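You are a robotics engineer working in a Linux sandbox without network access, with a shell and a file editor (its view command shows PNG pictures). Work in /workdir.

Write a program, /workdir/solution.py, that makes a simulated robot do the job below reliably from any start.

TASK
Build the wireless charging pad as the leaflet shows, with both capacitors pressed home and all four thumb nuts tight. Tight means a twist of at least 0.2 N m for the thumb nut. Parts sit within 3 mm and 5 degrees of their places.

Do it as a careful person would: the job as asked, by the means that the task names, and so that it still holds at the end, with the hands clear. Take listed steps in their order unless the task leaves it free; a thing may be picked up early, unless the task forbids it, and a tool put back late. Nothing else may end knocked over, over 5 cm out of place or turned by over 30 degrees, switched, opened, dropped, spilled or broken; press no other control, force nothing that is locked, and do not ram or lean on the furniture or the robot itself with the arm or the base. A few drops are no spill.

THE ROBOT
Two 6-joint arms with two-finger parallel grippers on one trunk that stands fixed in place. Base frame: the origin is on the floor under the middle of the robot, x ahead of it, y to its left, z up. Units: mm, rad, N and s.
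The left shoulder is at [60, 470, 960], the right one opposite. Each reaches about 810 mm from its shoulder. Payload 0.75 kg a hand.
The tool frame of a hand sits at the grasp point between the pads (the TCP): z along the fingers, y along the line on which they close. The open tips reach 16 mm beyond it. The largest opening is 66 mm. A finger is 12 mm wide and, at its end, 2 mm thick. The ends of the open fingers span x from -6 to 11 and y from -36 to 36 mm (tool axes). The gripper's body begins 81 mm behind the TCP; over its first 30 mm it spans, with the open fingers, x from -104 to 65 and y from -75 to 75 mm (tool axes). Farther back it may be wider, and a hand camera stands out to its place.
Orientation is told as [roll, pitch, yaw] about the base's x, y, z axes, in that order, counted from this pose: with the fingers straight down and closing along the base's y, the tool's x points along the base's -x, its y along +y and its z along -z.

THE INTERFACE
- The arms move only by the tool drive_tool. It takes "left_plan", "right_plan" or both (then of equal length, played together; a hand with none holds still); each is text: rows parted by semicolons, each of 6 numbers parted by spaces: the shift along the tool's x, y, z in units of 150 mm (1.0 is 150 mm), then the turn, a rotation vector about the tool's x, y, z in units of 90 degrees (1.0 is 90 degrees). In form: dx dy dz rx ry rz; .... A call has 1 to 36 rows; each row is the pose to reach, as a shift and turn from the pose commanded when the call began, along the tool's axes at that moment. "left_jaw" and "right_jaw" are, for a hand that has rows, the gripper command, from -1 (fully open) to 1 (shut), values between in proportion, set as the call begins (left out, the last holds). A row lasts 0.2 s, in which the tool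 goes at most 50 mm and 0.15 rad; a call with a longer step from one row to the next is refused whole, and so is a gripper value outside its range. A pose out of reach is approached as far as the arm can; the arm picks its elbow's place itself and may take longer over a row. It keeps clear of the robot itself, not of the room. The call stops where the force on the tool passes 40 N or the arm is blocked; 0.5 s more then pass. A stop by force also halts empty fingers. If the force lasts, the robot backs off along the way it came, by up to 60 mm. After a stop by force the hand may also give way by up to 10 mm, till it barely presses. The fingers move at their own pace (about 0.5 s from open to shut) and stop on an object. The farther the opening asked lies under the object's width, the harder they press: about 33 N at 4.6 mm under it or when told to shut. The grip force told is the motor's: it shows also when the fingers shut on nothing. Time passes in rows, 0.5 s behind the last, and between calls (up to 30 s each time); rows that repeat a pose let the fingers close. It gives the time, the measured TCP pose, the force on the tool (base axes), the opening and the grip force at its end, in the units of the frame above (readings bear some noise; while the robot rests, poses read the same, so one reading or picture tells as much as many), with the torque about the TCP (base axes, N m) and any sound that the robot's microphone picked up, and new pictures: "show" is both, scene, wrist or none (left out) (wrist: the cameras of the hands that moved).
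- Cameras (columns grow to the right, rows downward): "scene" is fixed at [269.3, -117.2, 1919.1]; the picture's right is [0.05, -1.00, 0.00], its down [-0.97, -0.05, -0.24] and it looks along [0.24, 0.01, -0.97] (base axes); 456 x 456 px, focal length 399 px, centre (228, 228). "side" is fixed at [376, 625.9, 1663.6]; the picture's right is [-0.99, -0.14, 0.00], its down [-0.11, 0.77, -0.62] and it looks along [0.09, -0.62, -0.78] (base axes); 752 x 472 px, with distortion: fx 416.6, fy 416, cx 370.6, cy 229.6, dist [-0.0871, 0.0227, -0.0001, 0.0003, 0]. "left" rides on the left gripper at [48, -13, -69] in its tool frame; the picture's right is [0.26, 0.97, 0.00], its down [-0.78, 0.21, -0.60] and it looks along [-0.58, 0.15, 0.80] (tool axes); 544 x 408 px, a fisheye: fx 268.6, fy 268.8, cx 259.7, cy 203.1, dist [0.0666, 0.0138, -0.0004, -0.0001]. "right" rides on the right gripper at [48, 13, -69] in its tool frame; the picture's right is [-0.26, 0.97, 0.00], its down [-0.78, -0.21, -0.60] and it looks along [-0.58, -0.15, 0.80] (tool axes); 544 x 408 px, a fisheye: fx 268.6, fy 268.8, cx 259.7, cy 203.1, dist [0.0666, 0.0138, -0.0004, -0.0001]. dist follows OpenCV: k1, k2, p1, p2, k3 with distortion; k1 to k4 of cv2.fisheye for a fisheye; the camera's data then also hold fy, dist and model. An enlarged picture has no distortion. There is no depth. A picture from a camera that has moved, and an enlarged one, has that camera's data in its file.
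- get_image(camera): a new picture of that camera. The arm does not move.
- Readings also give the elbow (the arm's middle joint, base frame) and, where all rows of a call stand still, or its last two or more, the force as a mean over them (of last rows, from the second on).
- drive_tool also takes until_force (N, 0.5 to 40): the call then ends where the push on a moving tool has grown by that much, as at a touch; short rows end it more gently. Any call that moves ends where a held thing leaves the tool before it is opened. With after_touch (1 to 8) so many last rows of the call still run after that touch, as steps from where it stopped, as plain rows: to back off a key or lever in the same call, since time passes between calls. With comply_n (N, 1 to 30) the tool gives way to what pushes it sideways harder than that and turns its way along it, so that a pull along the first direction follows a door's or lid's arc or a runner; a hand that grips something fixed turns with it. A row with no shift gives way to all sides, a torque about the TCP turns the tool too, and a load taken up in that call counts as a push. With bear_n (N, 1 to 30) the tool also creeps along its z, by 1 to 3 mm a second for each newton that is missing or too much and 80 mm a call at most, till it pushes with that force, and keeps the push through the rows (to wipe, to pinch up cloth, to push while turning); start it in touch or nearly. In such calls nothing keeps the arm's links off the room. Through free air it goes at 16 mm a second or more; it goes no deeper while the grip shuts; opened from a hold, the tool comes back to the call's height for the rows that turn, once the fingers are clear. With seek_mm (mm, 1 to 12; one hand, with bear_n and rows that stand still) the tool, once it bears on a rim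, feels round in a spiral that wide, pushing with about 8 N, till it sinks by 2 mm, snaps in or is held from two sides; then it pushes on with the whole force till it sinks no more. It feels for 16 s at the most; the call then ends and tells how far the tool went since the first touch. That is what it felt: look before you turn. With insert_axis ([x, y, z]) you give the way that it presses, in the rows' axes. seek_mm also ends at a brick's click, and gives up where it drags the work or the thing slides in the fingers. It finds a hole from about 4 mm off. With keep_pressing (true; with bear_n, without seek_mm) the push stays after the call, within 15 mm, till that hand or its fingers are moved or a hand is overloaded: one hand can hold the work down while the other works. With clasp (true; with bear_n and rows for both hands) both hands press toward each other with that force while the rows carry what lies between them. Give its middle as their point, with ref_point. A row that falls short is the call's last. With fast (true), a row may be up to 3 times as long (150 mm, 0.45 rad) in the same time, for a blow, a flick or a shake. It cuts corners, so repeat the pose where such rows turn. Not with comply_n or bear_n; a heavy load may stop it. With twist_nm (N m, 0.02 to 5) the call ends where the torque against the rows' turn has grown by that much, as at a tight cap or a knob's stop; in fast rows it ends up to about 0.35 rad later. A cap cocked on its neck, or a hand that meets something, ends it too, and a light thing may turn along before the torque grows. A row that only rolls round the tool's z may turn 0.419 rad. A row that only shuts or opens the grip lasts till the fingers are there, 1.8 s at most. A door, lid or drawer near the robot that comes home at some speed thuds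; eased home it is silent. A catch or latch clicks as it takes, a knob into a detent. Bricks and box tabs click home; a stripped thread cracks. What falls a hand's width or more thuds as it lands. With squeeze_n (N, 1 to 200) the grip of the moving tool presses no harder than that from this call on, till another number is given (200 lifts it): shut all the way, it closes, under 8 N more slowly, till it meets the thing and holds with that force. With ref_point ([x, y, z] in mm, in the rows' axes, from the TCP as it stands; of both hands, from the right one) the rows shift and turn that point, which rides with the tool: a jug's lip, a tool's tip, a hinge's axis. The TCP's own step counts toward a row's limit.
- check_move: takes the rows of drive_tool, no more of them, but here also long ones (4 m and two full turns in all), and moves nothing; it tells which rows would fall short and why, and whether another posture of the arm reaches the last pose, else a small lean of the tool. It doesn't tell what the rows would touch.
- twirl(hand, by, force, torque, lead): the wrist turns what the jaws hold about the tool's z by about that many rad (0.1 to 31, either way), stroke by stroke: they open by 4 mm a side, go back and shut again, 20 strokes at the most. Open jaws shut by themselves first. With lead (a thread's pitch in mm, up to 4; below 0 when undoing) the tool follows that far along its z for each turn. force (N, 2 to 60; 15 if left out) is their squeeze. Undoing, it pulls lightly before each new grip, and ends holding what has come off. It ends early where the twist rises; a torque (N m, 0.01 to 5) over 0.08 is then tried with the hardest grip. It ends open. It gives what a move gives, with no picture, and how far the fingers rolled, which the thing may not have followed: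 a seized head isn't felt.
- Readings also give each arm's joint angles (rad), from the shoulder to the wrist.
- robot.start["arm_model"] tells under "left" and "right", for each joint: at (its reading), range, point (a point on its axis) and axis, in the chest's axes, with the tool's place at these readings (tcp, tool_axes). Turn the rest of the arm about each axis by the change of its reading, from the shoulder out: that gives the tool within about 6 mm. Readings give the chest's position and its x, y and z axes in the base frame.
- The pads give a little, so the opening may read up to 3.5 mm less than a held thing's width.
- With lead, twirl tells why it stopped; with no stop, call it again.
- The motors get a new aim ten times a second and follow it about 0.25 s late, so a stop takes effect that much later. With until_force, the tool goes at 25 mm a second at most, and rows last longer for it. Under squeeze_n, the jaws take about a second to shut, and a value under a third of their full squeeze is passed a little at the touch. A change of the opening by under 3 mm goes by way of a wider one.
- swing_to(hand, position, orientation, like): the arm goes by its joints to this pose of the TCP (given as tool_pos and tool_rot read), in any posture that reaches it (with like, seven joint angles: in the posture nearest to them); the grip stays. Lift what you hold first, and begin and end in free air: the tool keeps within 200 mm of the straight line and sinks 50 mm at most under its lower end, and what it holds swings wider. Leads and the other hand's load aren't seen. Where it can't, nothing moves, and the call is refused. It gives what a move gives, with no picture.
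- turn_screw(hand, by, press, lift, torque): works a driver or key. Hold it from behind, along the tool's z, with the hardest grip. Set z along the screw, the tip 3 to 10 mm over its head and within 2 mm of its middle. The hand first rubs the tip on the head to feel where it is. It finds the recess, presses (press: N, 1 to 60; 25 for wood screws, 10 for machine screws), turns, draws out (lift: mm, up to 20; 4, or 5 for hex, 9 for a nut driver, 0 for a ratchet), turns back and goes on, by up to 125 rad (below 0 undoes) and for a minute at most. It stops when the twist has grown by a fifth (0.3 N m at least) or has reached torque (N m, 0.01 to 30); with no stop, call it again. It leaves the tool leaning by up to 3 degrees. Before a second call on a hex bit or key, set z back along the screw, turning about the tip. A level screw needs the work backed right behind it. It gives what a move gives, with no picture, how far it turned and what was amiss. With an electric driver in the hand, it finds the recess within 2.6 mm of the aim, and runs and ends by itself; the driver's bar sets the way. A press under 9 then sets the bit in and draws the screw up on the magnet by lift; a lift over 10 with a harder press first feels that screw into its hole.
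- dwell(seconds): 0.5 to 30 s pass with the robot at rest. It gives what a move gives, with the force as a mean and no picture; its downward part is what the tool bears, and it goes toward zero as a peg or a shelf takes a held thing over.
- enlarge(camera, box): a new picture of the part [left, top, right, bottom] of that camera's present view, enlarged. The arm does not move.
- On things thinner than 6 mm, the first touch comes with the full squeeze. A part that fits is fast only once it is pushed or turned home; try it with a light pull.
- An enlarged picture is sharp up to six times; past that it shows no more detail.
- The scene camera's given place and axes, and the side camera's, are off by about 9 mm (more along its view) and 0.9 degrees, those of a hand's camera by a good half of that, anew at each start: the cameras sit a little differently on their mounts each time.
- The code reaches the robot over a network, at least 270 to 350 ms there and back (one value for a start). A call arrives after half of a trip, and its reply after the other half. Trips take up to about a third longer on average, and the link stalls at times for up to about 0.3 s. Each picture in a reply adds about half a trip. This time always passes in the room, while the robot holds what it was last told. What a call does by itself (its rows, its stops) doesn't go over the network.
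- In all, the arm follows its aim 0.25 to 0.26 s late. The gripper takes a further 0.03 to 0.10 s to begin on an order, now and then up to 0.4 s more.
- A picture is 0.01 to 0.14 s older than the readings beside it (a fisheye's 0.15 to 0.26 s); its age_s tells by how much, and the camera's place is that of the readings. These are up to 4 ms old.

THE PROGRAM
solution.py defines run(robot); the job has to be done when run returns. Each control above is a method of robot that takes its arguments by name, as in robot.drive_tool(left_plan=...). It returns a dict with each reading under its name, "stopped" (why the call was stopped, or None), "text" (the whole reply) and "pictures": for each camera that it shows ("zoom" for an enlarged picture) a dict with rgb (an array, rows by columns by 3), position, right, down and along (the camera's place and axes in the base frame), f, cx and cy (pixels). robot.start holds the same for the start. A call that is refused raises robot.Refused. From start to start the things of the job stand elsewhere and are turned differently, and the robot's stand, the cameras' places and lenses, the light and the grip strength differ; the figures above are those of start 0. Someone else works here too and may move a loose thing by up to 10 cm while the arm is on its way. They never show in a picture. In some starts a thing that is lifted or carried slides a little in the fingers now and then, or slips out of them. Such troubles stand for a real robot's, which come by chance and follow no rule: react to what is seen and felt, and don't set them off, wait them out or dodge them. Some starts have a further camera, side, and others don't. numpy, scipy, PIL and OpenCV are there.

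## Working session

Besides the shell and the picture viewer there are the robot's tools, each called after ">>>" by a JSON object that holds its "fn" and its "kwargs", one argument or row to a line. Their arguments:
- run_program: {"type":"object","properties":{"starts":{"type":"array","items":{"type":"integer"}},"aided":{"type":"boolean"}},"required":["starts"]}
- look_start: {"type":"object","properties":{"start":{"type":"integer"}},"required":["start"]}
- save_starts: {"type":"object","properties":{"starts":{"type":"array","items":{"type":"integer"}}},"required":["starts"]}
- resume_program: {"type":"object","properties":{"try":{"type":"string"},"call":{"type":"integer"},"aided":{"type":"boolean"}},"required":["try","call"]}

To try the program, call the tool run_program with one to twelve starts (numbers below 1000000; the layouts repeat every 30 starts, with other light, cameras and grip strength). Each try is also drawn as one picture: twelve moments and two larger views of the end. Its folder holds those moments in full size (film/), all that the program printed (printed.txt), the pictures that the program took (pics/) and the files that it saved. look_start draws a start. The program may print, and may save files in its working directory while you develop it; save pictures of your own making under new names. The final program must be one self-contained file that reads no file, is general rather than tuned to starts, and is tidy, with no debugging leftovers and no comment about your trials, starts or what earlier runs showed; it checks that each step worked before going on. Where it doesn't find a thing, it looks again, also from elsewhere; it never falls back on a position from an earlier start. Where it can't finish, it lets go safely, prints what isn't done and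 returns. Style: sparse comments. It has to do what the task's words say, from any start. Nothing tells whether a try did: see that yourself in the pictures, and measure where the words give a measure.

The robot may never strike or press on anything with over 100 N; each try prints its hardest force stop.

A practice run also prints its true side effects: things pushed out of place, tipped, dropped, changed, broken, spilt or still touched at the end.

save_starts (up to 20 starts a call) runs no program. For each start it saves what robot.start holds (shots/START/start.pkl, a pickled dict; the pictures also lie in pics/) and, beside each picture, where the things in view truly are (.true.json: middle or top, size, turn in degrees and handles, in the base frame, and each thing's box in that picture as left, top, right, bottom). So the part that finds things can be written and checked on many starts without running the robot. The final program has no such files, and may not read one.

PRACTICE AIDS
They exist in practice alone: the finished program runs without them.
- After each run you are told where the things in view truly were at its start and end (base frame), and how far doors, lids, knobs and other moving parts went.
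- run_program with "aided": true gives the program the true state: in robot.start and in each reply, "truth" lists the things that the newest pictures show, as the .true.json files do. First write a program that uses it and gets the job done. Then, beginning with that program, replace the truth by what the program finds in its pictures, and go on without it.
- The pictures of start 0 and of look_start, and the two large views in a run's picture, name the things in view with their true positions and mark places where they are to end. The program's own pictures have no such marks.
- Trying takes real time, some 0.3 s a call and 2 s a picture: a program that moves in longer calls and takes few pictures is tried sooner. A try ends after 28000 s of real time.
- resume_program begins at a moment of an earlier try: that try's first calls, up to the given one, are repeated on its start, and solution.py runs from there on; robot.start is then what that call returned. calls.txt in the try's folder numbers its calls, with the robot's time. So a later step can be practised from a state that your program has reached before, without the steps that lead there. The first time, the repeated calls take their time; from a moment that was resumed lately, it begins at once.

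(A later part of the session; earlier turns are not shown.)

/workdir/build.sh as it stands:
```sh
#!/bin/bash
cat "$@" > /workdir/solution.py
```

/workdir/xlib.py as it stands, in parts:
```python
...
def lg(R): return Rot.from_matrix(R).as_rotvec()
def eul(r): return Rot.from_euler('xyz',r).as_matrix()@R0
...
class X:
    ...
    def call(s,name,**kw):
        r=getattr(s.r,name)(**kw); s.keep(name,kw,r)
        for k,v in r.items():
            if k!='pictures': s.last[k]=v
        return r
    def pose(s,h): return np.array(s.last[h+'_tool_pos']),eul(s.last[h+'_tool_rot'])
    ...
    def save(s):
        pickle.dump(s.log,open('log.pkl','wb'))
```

View /workdir/v/a.png

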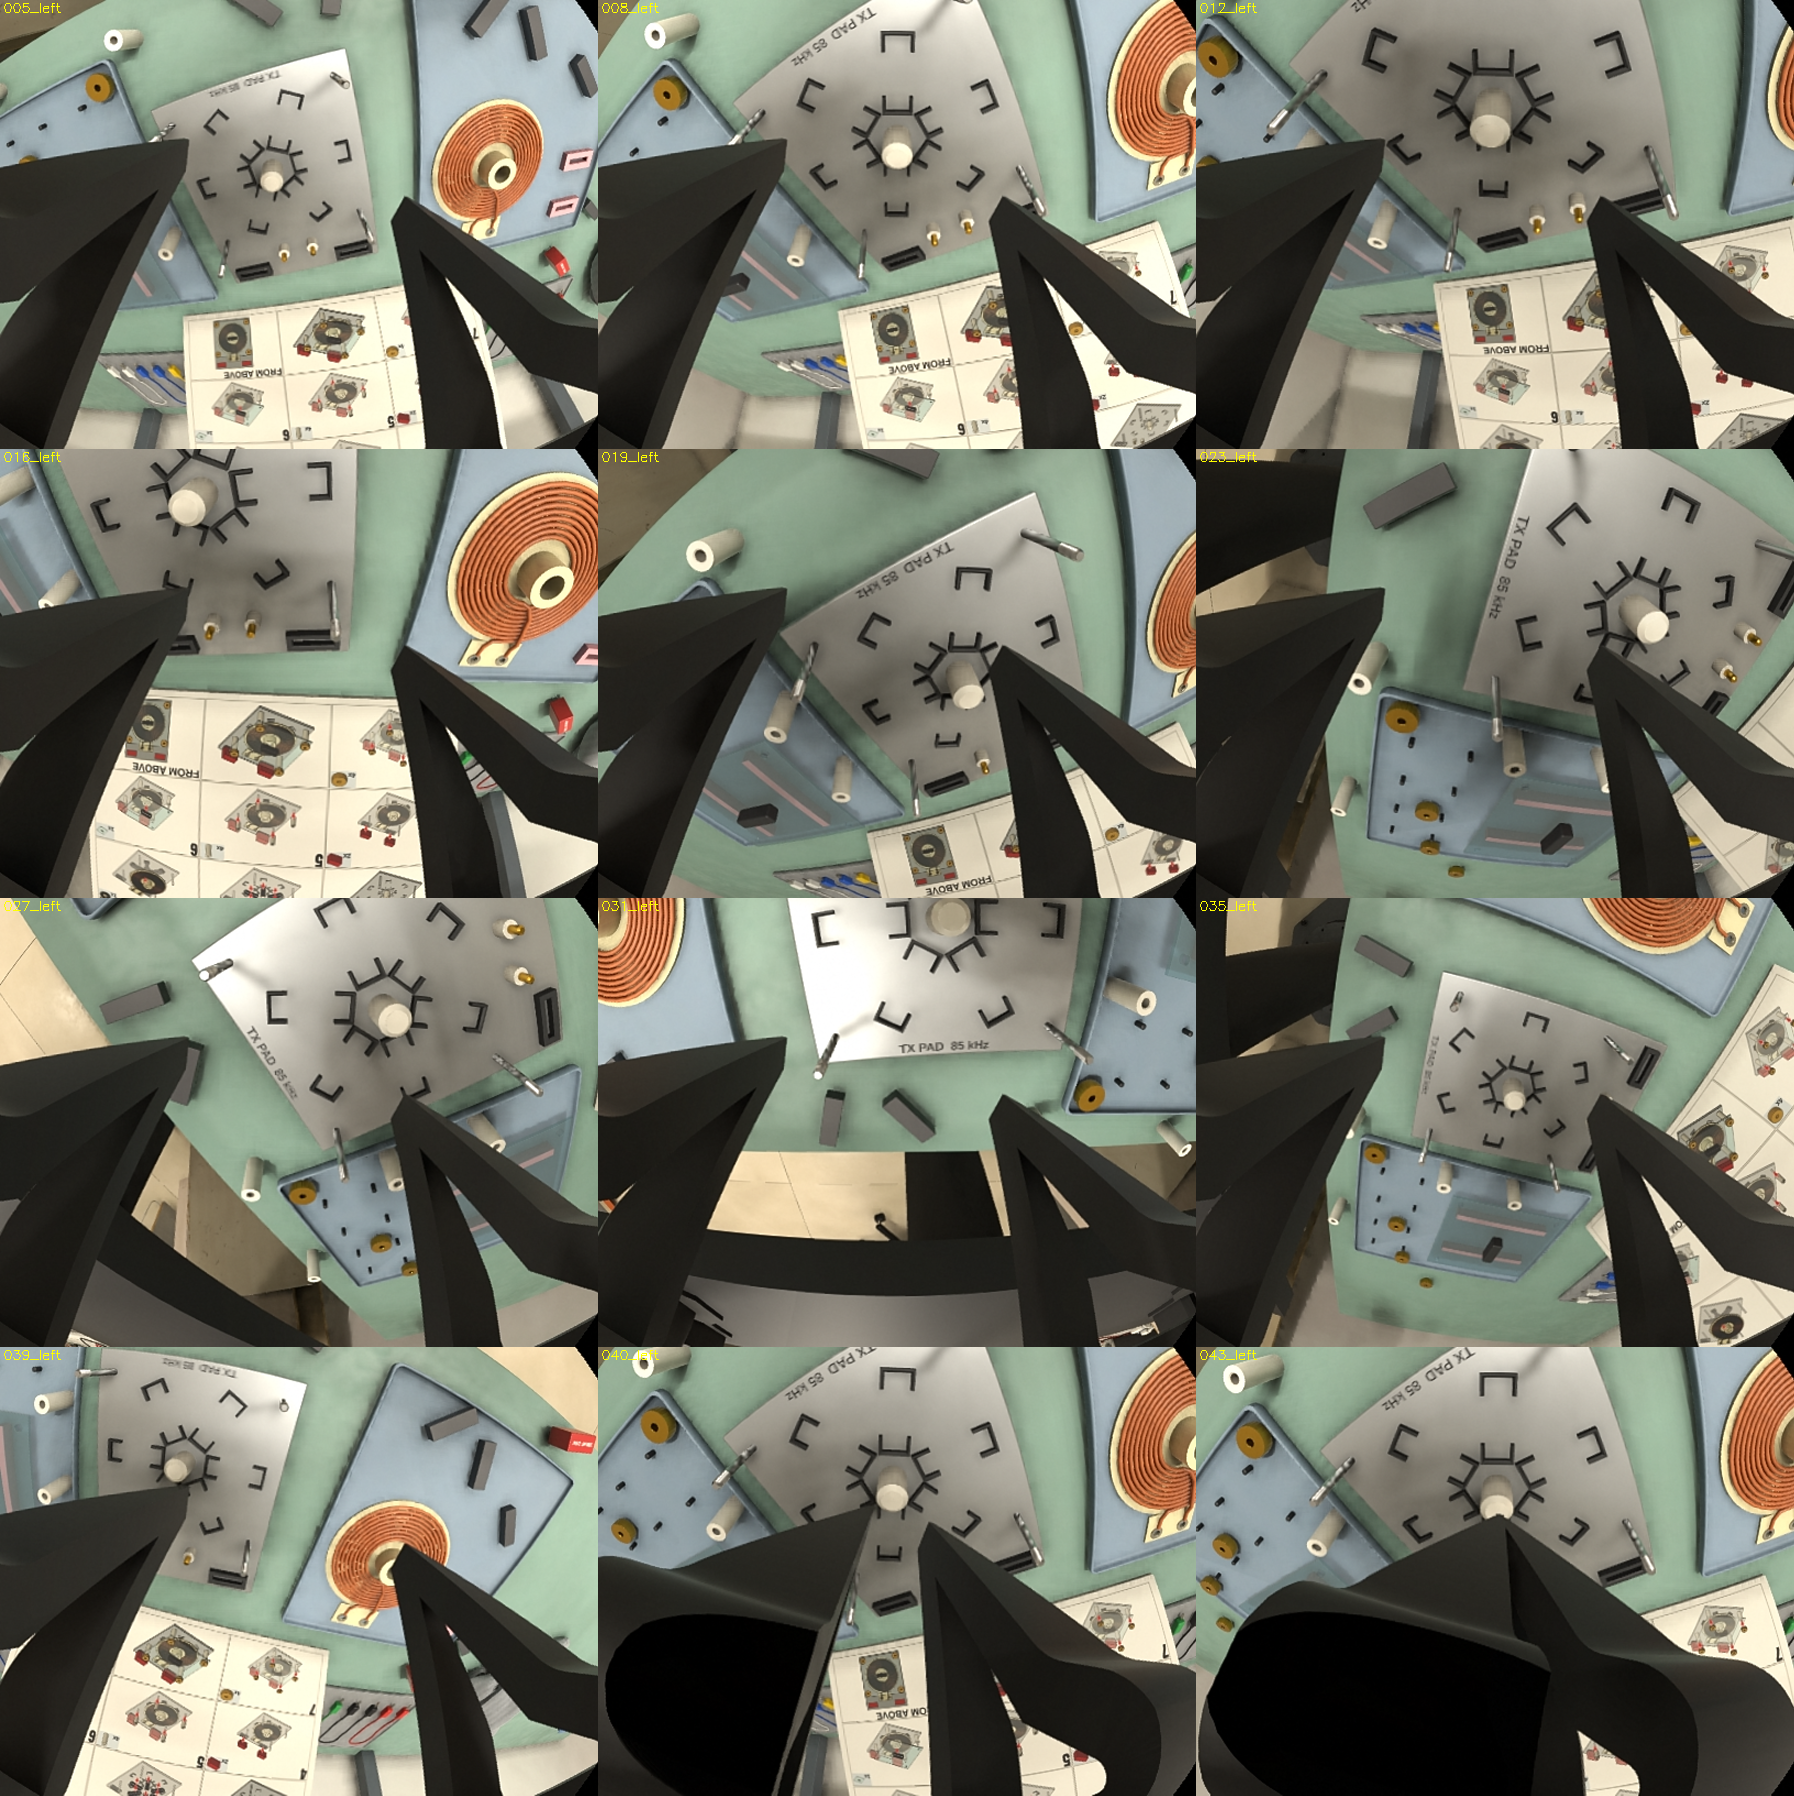

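View /workdir/v/b.png

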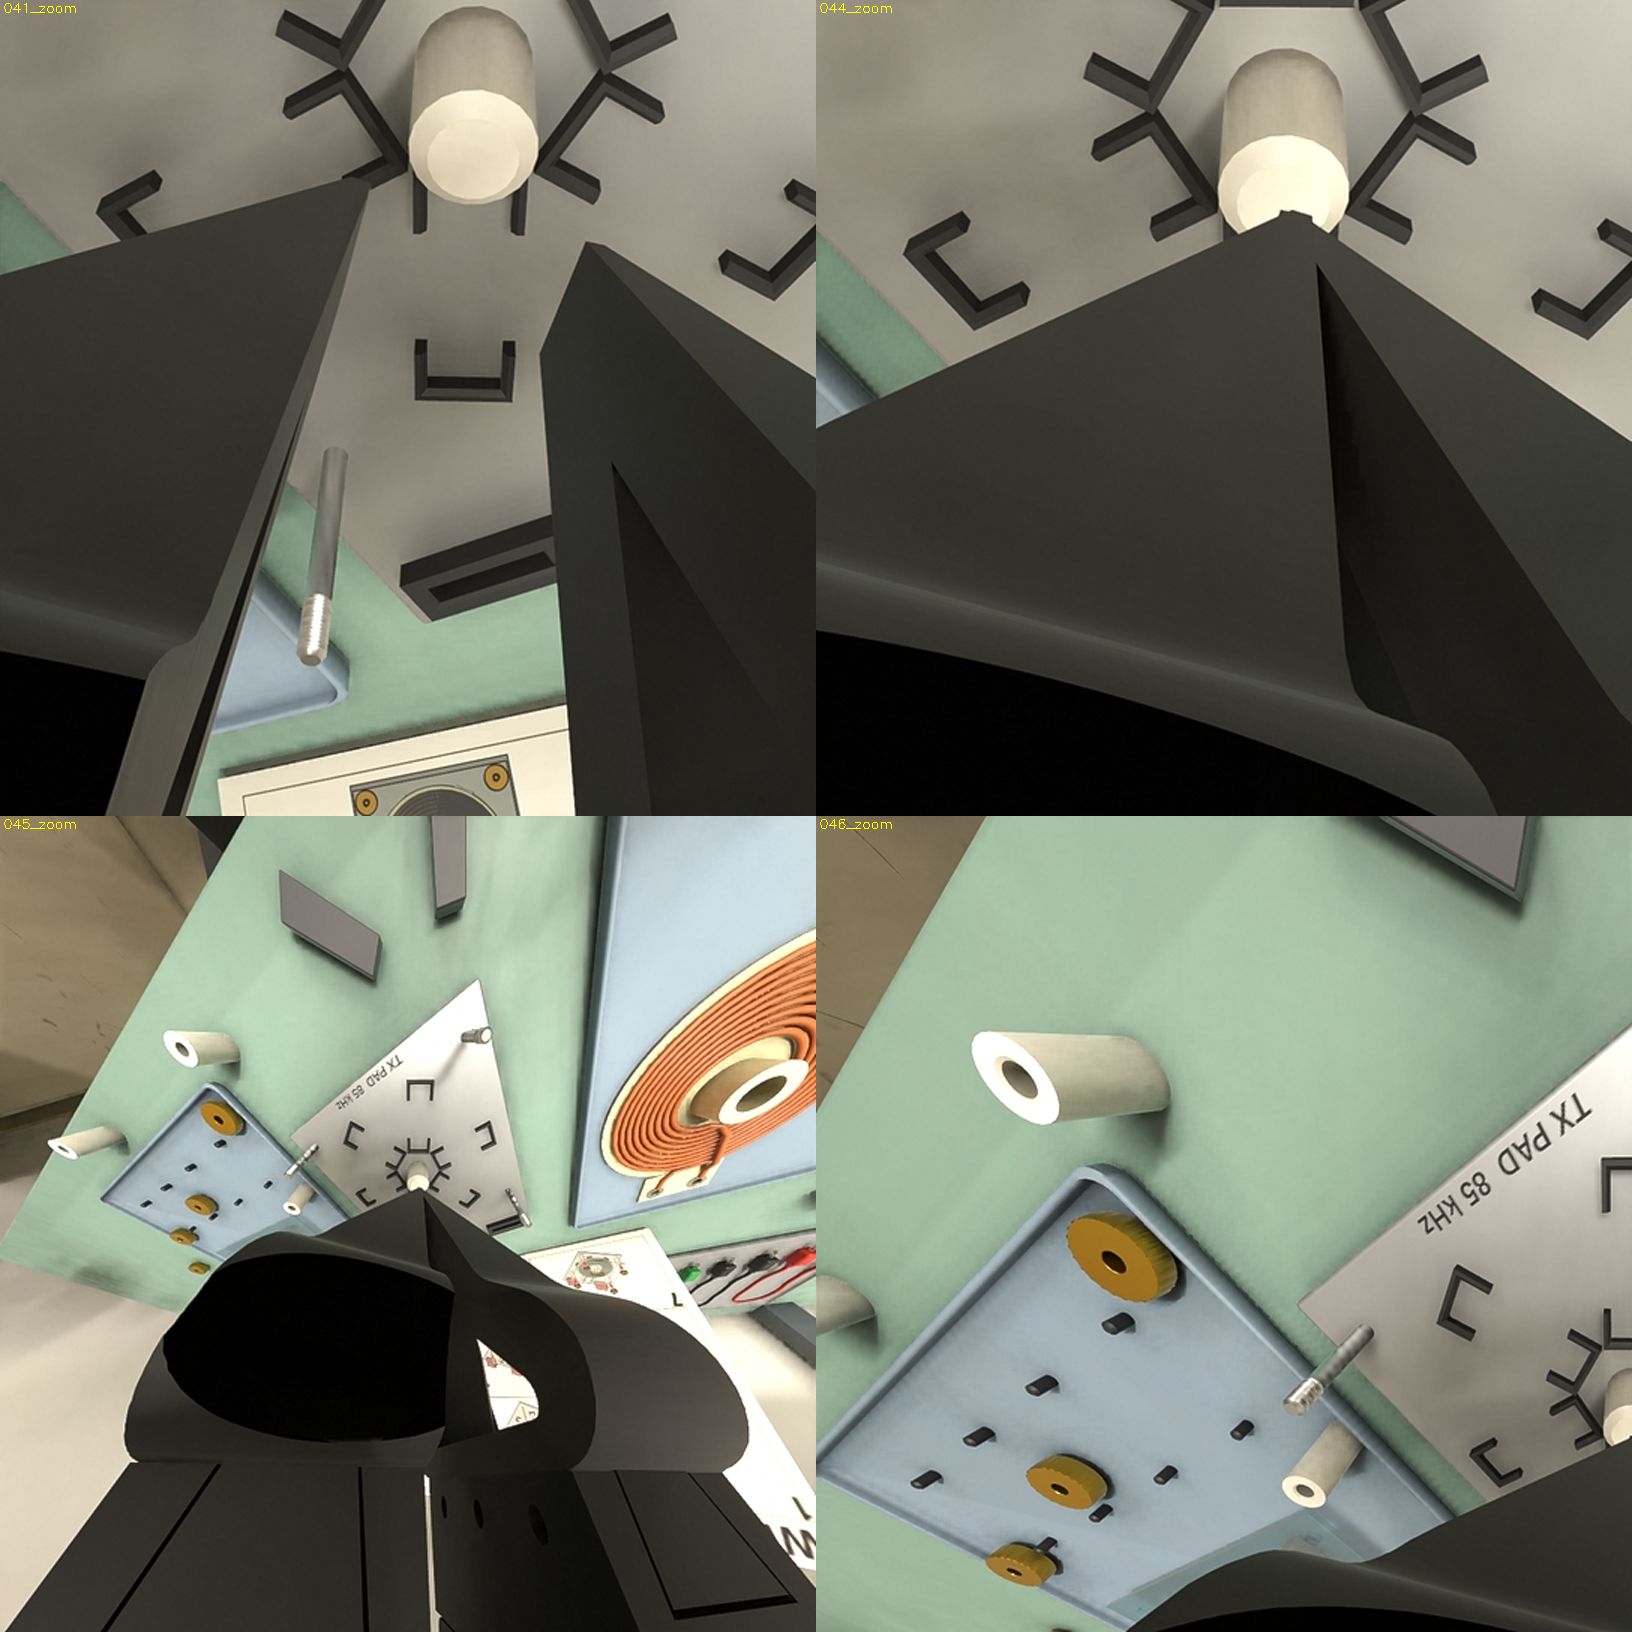

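```bash
cd /workdir; cat > kin.py <<'E'
SHOULDER={'left':np.array([60.,470,960]),'right':np.array([60.,-470,960])}
L1=np.hypot(300,59.55); L2=300.; L3=199.7
def Rx(a): c,s=np.cos(a),np.sin(a); return np.array([[1,0,0],[0,c,-s],[0,s,c]])
def Ry(a): c,s=np.cos(a),np.sin(a); return np.array([[c,0,s],[0,1,0],[-s,0,c]])
def Rz(a): c,s=np.cos(a),np.sin(a); return np.array([[c,-s,0],[s,c,0],[0,0,1]])
TOOL=np.array([[0,0,1.],[0,1,0],[-1,0,0]])
def fk(h,q):
    A=Rz(q[0])@Ry(q[1]); p=SHOULDER[h]+A@[L1,0,0]
    A=A@Ry(q[2]); p=p+A@[L2,0,0]
    A=A@Rx(q[3])@Ry(q[4])@Rx(q[5])
    return p+A@[L3,0,0],A@TOOL
def ik(h,p,R):
    w=p-L3*R[:,2]-SHOULDER[h]; r=np.hypot(w[0],w[1]); d=np.hypot(r,w[2])
    el=np.arccos(np.clip((d*d-L1*L1-L2*L2)/(2*L1*L2),-1,1))
    q=[np.arctan2(w[1],w[0]),-np.arctan2(w[2],r)-np.arctan2(L2*np.sin(el),L1+L2*np.cos(el)),el]
    M=(Rz(q[0])@Ry(q[1]+q[2])).T@R@TOOL.T
    return np.array(q+[np.arctan2(M[1,0],-M[2,0]),np.arccos(np.clip(M[0,0],-1,1)),np.arctan2(M[0,1],M[0,2])])
E
cat > t.py <<'E'
exec(open('xlib.py').read());exec(open('kin.py').read())
L=pickle.load(open('runs/004_start1/log.pkl','rb'))
np.set_printoptions(precision=4,suppress=True,linewidth=200)
for e in L[0:36:3]:
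    r=e['r']
    if 'left_tool_pos' not in r: continue
    p=np.array(r['left_tool_pos']);R=eul(r['left_tool_rot']);q=ik('left',p,R)
    j=np.array(r['left_joint angles'])[[0,1,3,4,5,6]]
    p2,R2=fk('left',q)
    print(q, q-j*[-1,1,-1,-1,1,-1], np.abs(p2-p).max(), np.abs(R2-R).max()<1e-9)
print(L[0]['r']['arm_model'])
print(L[5]['r']['text'])
E
python3 t.py
cat > e2.py <<'E'
def run(robot):
    x=X(robot); rng=np.random.default_rng(0); rec=[]
    H=['left','right']; cmd={}
    def send(qs,hold=0,n=1):
        kw={}
        for h in H:
            p,R=fk(h,qs[h]); p0,R_=cmd[h]
            row=np.r_[R_.T@(p-p0)/150,lg(R_.T@R)/(np.pi/2)]
            kw[h+'_plan']='; '.join(' '.join('%.6f'%v for v in row*min(1,(i+1)/n)) for i in range(n+hold)); cmd[h]=(p,R)
        r=x.call('drive_tool',**kw); note(r,qs,hold)
    def note(r,qs,hold):
        rec.append(dict(t=r['time'],hold=hold,**{h:(qs[h].copy(),ik(h,*x.pose(h)),r[h+'_wrist_force'],r[h+'_moment']) for h in H}))
    try:
        for h,p in (('left',[420,140,900]),('right',[400,-200,900])):
            yaw=-0.7 if h=='left' else 0.7
            r=x.call('swing_to',hand=h,position=p,orientation=[0,0,yaw]); print(r['text'][:300])
            cmd[h]=(np.array(p,float),eul([0,0,yaw]))
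        q0={h:ik(h,*cmd[h]) for h in H}
        print(robot.check_move(left_plan='0 0 0 0 0 0')['text'])
        send(q0)
        seq=list(np.arange(0,0.041,0.004))+list(np.arange(0.036,-0.041,-0.004))+[0,0.04,None,None,None,0,None,None,-0.04,None,None,0,0.03,-0.02,0.015,-0.01,0.01,0,0.03,0,0.03,0,-0.03,0,-0.03,0]
        qs=q0
        for a in seq:
            if a is None: note(x.call('dwell',seconds=1),qs,-1); continue
            qs={h:q0[h]+a*np.array([.6,.6,-1,1,1,1]) for h in H}
            send(qs,n=2 if len(rec)>30 else 1)
        for i in range(20):
            qs={h:q0[h]+rng.uniform(-.025,.025,6) for h in H}
            send(qs,n=2)
        print('wall',time.time()-x.t0)
    finally:
        x.save(); pickle.dump(rec,open('rec.pkl','wb'))
E
./build.sh xlib.py kin.py e2.py
```

```text
[-1.05   -1.129   1.0346  0.      1.6871 -1.0459] [ 0.001  -1.373   2.2666  0.     -0.0009  0.0011] 1.1368683772161603e-13 True
[-0.8283 -0.832   0.953  -0.0029  1.4489 -0.301 ] [-0.0013 -1.375   2.101   0.0001 -0.0001 -0.001 ] 5.684341886080802e-14 True
[-0.7996 -0.8191  1.1254  0.0006  1.0856 -0.0087] [-0.0006 -1.3741  2.4484  0.0006  0.0016 -0.0017] 9.947598300641403e-14 True
[-0.7718 -0.8183  1.286  -0.0053  0.75    0.0191] [-0.0008 -1.3753  2.768   0.0017  0.     -0.0039] 1.1368683772161603e-13 True
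[-0.7111 -0.8076  1.177   0.1189  0.9579 -0.425 ] [-0.0011 -1.3746  2.549  -0.0001 -0.0001 -0.001 ] 5.684341886080802e-14 True
[-0.909  -0.6858  1.0042 -0.0023  1.2542 -0.1223] [ 0.     -1.3748  2.2052 -0.0003  0.0012 -0.0003] 1.1368683772161603e-13 True
[-0.9088 -0.6865  1.0226  0.003   1.2464  0.6661] [ 0.0002 -1.3745  2.2406  0.     -0.0016 -0.0009] 5.684341886080802e-14 True
[-0.7996 -0.7301  1.0103 -0.0021  1.2885  1.563 ] [-0.0006 -1.3741  2.2163 -0.0001  0.0005  0.001 ] 0.0 True
[-0.7958 -0.732   1.0093  0.0008  1.2828  2.6912] [ 0.0002 -1.374   2.2133 -0.0012 -0.0002  0.0002] 1.1368683772161603e-13 True
[-0.7283 -0.9107  1.0963  0.0001  1.4016  0.8356] [-0.0003 -1.3737  2.3913  0.0001  0.0016 -0.0004] 2.2737367544323206e-13 True
[-0.7245 -0.9212  1.0899  0.0025  1.3949 -0.7319] [-0.0005 -1.3752  2.3749  0.0005 -0.0011 -0.0019] 1.1368683772161603e-13 True
{'left': {'at': [1.04999, 0.2447, 0.0, 1.23185, 0.0007, 1.68686, 1.04667], 'range': [[-3.05433, 3.05433], [-1.81514, 1.22173], [0.0, 0.0], [0.03491, 3.10669], [-3.05433, 3.05433], [-1.8326, 2.19911], [-3.05433, 3.05433]], 'point': [[60.0, 470.0, -48.0], [60.0, 470.0, 0.0], [60.0, 470.0, 0.0], [124.9, 356.8, 276.6], [224.0, 184.1, 295.5], [273.5, 97.8, 304.9], [272.3, 99.7, 200.2]], 'axis': [[0.0, 0.0, -1.0], [0.8674, 0.4976, 0.0], [0.0, 0.0, 0.0], [0.8674, 0.4976, 0.0], [-0.4954, 0.8636, -0.0941], [0.8674, 0.4975, -0.0007], [0.0115, -0.0186, 0.9998]], 'slides': [False, False, False, False, False, False, False], 'tcp': [271.3, 101.5, 105.2], 'tool_axes': [[-0.9999, 0.0026, 0.0107], [0.0028, 0.9998, 0.0186], [-0.0107, 0.0186, -0.9998]]}, 'right': {'at': [0.87965, 0.14364, 0.0, 1.44409, 0.00035, 1.57464, 0.87563], 'range': [[-3.05433, 3.05433], [-1.81514, 1.22173], [0.0, 0.0], [0.03491, 3.10669], [-3.05433, 3.05433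], [-1.8326, 2.19911], [-3.05433, 3.05433]], 'point': [[60.0, -470.0, -48.1], [60.0, -470.0, 0.0], [60.0, -470.0, 0.0], [124.9, -391.5, 288.4], [252.4, -237.4, 285.0], [316.1, -160.4, 283.3], [314.7, -162.1, 178.6]], 'axis': [[0.0, 0.0, 1.0], [-0.7705, 0.6375, 0.0], [0.0, 0.0, 0.0], [-0.7705, 0.6375, 0.0], [0.6374, 0.7704, -0.0168], [-0.7705, 0.6375, 0.0003], [-0.0135, -0.0158, -0.9998]], 'slides': [False, False, False, False, False, False, False], 'tcp': [313.5, -163.6, 83.6], 'tool_axes': [[-0.9999, -0.0031, 0.0127], [-0.0033, 0.9999, -0.0157], [-0.0127, -0.0157, -0.9998]]}}
time: 8.1
left_tool_pos: [432.0, 88.4, 906.3]
left_tool_rot: [0.002, -0.18, -0.778]
left_wrist_force: [0.6, -1.2, 2.4]
left_moment: [0.05, -0.02, 0.09]
left_gripper_width: 65.9
left_grip_force: 0.1
left_joint angles: [0.801, 0.555, 0.0, 1.29, -0.007, 1.119, 0.023]
left_elbow: [205.0, 319.9, 1184.1]
right_tool_pos: [329.5, -447.3, 998.3]
right_tool_rot: [0.01, 0.009, 0.003]
right_wrist_force: [3.6, 1.1, 0.3]
right_moment: [-0.02, 0.06, -0.02]
right_gripper_width: 65.9
right_grip_force: 0.0
right_joint angles: [0.075, -0.262, 0.0, 2.059, 0.012, 1.353, 0.068]
right_elbow: [40.1, -471.9, 1264.9]
left joints allow a turn about the tool's z of: [2.967, -2.967]
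chest position: [-0.1, -0.0, 960.0]
chest axes: [[1.0, 0.0, 0.0], [0.0, 1.0, 0.0], [0.0, 0.0, 1.0]]
```

>>> {"fn": "run_program", "kwargs": {
  "starts": [1,2,3]
}}

```text
start 1: the program ran to its end; ended at 104 s after 81 calls; force stops 0; side effects: none; picture: runs/005_start1/film.png
truly, at the start (base frame, mm): pad base middle [497.0, 76.0, 774.0], turned -86.0 degrees; ferrite bar middle [421.0, 428.0, 751.0], turned -140.0 degrees; ferrite bar middle [617.0, 519.0, 746.0], turned -129.0 degrees; ferrite bar middle [326.0, 93.0, 746.0], turned 41.0 degrees; ferrite bar middle [325.0, 157.0, 746.0], turned 165.0 degrees; ferrite bar middle [377.0, 347.0, 751.0], turned -162.0 degrees; ferrite bar middle [357.0, 293.0, 751.0], turned -43.0 degrees; copper coil middle [531.0, 310.0, 757.0], turned -90.0 degrees; clear cover middle [541.0, -175.0, 770.0], turned -90.0 degrees; spacer middle [307.0, -187.0, 760.0], turned -64.0 degrees; spacer middle [439.0, -52.0, 765.0], turned -141.0 degrees; spacer middle [525.0, -53.0, 765.0], turned 95.0 degrees; spacer middle [323.0, -14.0, 760.0], turned -91.0 degrees; film capacitor middle [301.0, 432.0, 758.0], turned -66.0 degrees; film capacitor middle [695.0, 468.0, 758.0], turned 39.0 degrees; thumb nut middle [352.0, -57.0, 752.0], turned -78.0 degrees
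truly, at the end (base frame, mm): pad base middle [497.0, 76.0, 774.0], turned -86.0 degrees; ferrite bar middle [421.0, 428.0, 751.0], turned -140.0 degrees; ferrite bar middle [617.0, 519.0, 746.0], turned -129.0 degrees; ferrite bar middle [326.0, 93.0, 746.0], turned 41.0 degrees; ferrite bar middle [325.0, 157.0, 746.0], turned 165.0 degrees; ferrite bar middle [377.0, 347.0, 751.0], turned -162.0 degrees; ferrite bar middle [357.0, 293.0, 751.0], turned -43.0 degrees; copper coil middle [531.0, 310.0, 757.0], turned -90.0 degrees; clear cover middle [541.0, -175.0, 770.0], turned -90.0 degrees; spacer middle [307.0, -187.0, 760.0], turned -64.0 degrees; spacer middle [439.0, -52.0, 765.0], turned -141.0 degrees; spacer middle [525.0, -53.0, 765.0], turned 95.0 degrees; spacer middle [323.0, -14.0, 760.0], turned -91.0 degrees; film capacitor middle [301.0, 432.0, 758.0], turned -66.0 degrees; film capacitor middle [695.0, 468.0, 758.0], turned 39.0 degrees; thumb nut middle [352.0, -57.0, 752.0], turned -78.0 degrees
time: 1.7
left_tool_pos: [418.5, 140.1, 895.7]
left_tool_rot: [0.002, 0.012, -0.691]
left_wrist_force: [1.7, -1.5, 2.2]
left_moment: [0.03, 0.03, 0.06]
left_gripper_width: 65.9
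left_grip_force: 0.0
left_joint angles: [0.744, 0.536, 0.0, 1.347, -0.002, 1.272, 0.052]
left_elbow: [209.8, 331.9, 1187.9]
time: 3.4
left_tool_pos: [418.3, 140.0, 894.6]
left_tool_rot: [0.0, 0.012, -0.7]
left_wrist_force: [0.4, -0.9, 1.2]
left_moment: [0.07, 0.02, 0.01]
left_gripper_width: 65.9
left_grip_force: 0.1
left_joint angles: [0.744, 0.536, 0.0, 1.351, 0.0, 1.267, 0.044]
left_elbow: [209.8, 331.9, 1187.9]
right_
every row is in reach
wall 92.25386905670166

start 2: the program ran to its end; ended at 100 s after 81 calls; force stops 0; side effects: none; picture: runs/005_start2/film.png
truly, at the start (base frame, mm): pad base middle [500.0, 40.0, 774.0], turned -90.0 degrees; ferrite bar middle [586.0, 156.0, 746.0], turned -173.0 degrees; ferrite bar middle [611.0, 467.0, 746.0], turned -129.0 degrees; ferrite bar middle [352.0, 491.0, 746.0], turned 31.0 degrees; ferrite bar middle [448.0, 374.0, 751.0], turned -50.0 degrees; ferrite bar middle [699.0, 371.0, 746.0], turned 100.0 degrees; ferrite bar middle [307.0, 428.0, 746.0], turned 115.0 degrees; copper coil middle [531.0, 260.0, 757.0], turned -90.0 degrees; clear cover middle [541.0, -225.0, 770.0], turned -90.0 degrees; spacer middle [571.0, -403.0, 760.0], turned 76.0 degrees; spacer middle [601.0, -107.0, 765.0], turned 134.0 degrees; spacer middle [355.0, 102.0, 760.0], turned 174.0 degrees; spacer middle [494.0, -368.0, 760.0], turned -3.0 degrees; film capacitor middle [360.0, 354.0, 763.0], turned -44.0 degrees; film capacitor middle [525.0, 514.0, 758.0], turned -32.0 degrees; thumb nut middle [320.0, -15.0, 747.0], turned -109.0 degrees
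truly, at the end (base frame, mm): pad base middle [500.0, 40.0, 774.0], turned -90.0 degrees; ferrite bar middle [586.0, 156.0, 746.0], turned -173.0 degrees; ferrite bar middle [611.0, 467.0, 746.0], turned -129.0 degrees; ferrite bar middle [352.0, 491.0, 746.0], turned 31.0 degrees; ferrite bar middle [448.0, 374.0, 751.0], turned -50.0 degrees; ferrite bar middle [699.0, 371.0, 746.0], turned 100.0 degrees; ferrite bar middle [307.0, 428.0, 746.0], turned 115.0 degrees; copper coil middle [531.0, 260.0, 757.0], turned -90.0 degrees; clear cover middle [541.0, -225.0, 770.0], turned -90.0 degrees; spacer middle [571.0, -403.0, 760.0], turned 76.0 degrees; spacer middle [601.0, -107.0, 765.0], turned 134.0 degrees; spacer middle [355.0, 102.0, 760.0], turned 174.0 degrees; spacer middle [494.0, -368.0, 760.0], turned -3.0 degrees; film capacitor middle [360.0, 354.0, 763.0], turned -44.0 degrees; film capacitor middle [525.0, 514.0, 758.0], turned -32.0 degrees; thumb nut middle [320.0, -15.0, 747.0], turned -109.0 degrees
time: 1.6
left_tool_pos: [418.3, 139.8, 896.1]
left_tool_rot: [0.003, 0.012, -0.693]
left_wrist_force: [1.2, -1.2, 1.7]
left_moment: [0.01, 0.07, 0.08]
left_gripper_width: 66.0
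left_grip_force: 0.0
left_joint angles: [0.745, 0.536, 0.0, 1.347, -0.003, 1.274, 0.052]
left_elbow: [209.9, 331.9, 1187.9]
time: 3.1
left_tool_pos: [418.2, 140.4, 894.5]
left_tool_rot: [0.003, 0.016, -0.695]
left_wrist_force: [-0.9, 0.2, 0.6]
left_moment: [-0.05, 0.01, 0.09]
left_gripper_width: 66.0
left_grip_force: 0.1
left_joint angles: [0.745, 0.538, 0.0, 1.347, -0.003, 1.272, 0.051]
left_elbow: [210.9, 331.1, 1187.1
every row is in reach
wall 94.31329989433289

start 3: the program ran to its end; ended at 99 s after 81 calls; force stops 0; side effects: none; picture: runs/005_start3/film.png
truly, at the start (base frame, mm): pad base middle [446.0, -54.0, 774.0], turned -93.0 degrees; ferrite bar middle [280.0, 403.0, 746.0], turned -79.0 degrees; ferrite bar middle [394.0, 302.0, 751.0], turned -5.0 degrees; ferrite bar middle [623.0, 181.0, 746.0], turned 0.0 degrees; ferrite bar middle [511.0, 381.0, 746.0], turned 162.0 degrees; ferrite bar middle [280.0, -123.0, 746.0], turned 88.0 degrees; ferrite bar middle [325.0, 251.0, 751.0], turned -153.0 degrees; copper coil middle [481.0, 160.0, 757.0], turned -90.0 degrees; clear cover middle [491.0, -325.0, 770.0], turned -90.0 degrees; spacer middle [441.0, -444.0, 765.0], turned -134.0 degrees; spacer middle [309.0, -261.0, 765.0], turned -72.0 degrees; spacer middle [349.0, -256.0, 765.0], turned 2.0 degrees; spacer middle [564.0, -206.0, 765.0], turned 76.0 degrees; film capacitor middle [346.0, 407.0, 758.0], turned 77.0 degrees; film capacitor middle [653.0, 273.0, 758.0], turned 53.0 degrees; thumb nut middle [265.0, -491.0, 747.0], turned -5.0 degrees
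truly, at the end (base frame, mm): pad base middle [446.0, -54.0, 774.0], turned -93.0 degrees; ferrite bar middle [280.0, 403.0, 746.0], turned -79.0 degrees; ferrite bar middle [394.0, 302.0, 751.0], turned -5.0 degrees; ferrite bar middle [623.0, 181.0, 746.0], turned 0.0 degrees; ferrite bar middle [511.0, 381.0, 746.0], turned 162.0 degrees; ferrite bar middle [280.0, -123.0, 746.0], turned 88.0 degrees; ferrite bar middle [325.0, 251.0, 751.0], turned -153.0 degrees; copper coil middle [481.0, 160.0, 757.0], turned -90.0 degrees; clear cover middle [491.0, -325.0, 770.0], turned -90.0 degrees; spacer middle [441.0, -444.0, 765.0], turned -134.0 degrees; spacer middle [309.0, -261.0, 765.0], turned -72.0 degrees; spacer middle [349.0, -256.0, 765.0], turned 2.0 degrees; spacer middle [564.0, -206.0, 765.0], turned 76.0 degrees; film capacitor middle [346.0, 407.0, 758.0], turned 77.0 degrees; film capacitor middle [653.0, 273.0, 758.0], turned 53.0 degrees; thumb nut middle [265.0, -491.0, 747.0], turned -5.0 degrees
time: 1.6
left_tool_pos: [418.0, 138.9, 896.1]
left_tool_rot: [0.0, 0.007, -0.695]
left_wrist_force: [0.1, -0.9, 2.5]
left_moment: [0.03, 0.04, 0.09]
left_gripper_width: 66.0
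left_grip_force: 0.0
left_joint angles: [0.745, 0.532, 0.0, 1.351, 0.002, 1.267, 0.051]
left_elbow: [210.0, 332.0, 1188.1]
ri
time: 3.1
left_tool_pos: [417.3, 139.5, 894.6]
left_tool_rot: [0.0, 0.01, -0.695]
left_wrist_force: [1.8, -1.4, 1.6]
left_moment: [0.05, 0.05, 0.08]
left_gripper_width: 66.0
left_grip_force: 0.0
left_joint angles: [0.745, 0.534, 0.0, 1.354, 0.002, 1.264, 0.049]
left_elbow: [210.0, 332.0, 1188.1]
rig
every row is in reach
wall 91.48808193206787
```

```bash
cd /workdir; ls runs; tail -n 3 runs/00[5-7]*/printed.txt | cut -c1-260; grep -n -i -A3 "row\|reach" runs/005*/printed.txt | head
```

```text
001_start0
004_start1
005_start1
005_start2
005_start3
==> runs/005_start1/printed.txt <==
right_
every row is in reach
wall 92.25386905670166

==> runs/005_start2/printed.txt <==
left_elbow: [210.9, 331.1, 1187.1
every row is in reach
wall 94.31329989433289

==> runs/005_start3/printed.txt <==
rig
every row is in reach
wall 91.48808193206787
runs/005_start1/printed.txt:20:every row is in reach
runs/005_start1/printed.txt-21-wall 92.25386905670166
--
runs/005_start2/printed.txt:19:every row is in reach
runs/005_start2/printed.txt-20-wall 94.31329989433289
--
runs/005_start3/printed.txt:21:every row is in reach
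runs/005_start3/printed.txt-22-wall 91.48808193206787
```

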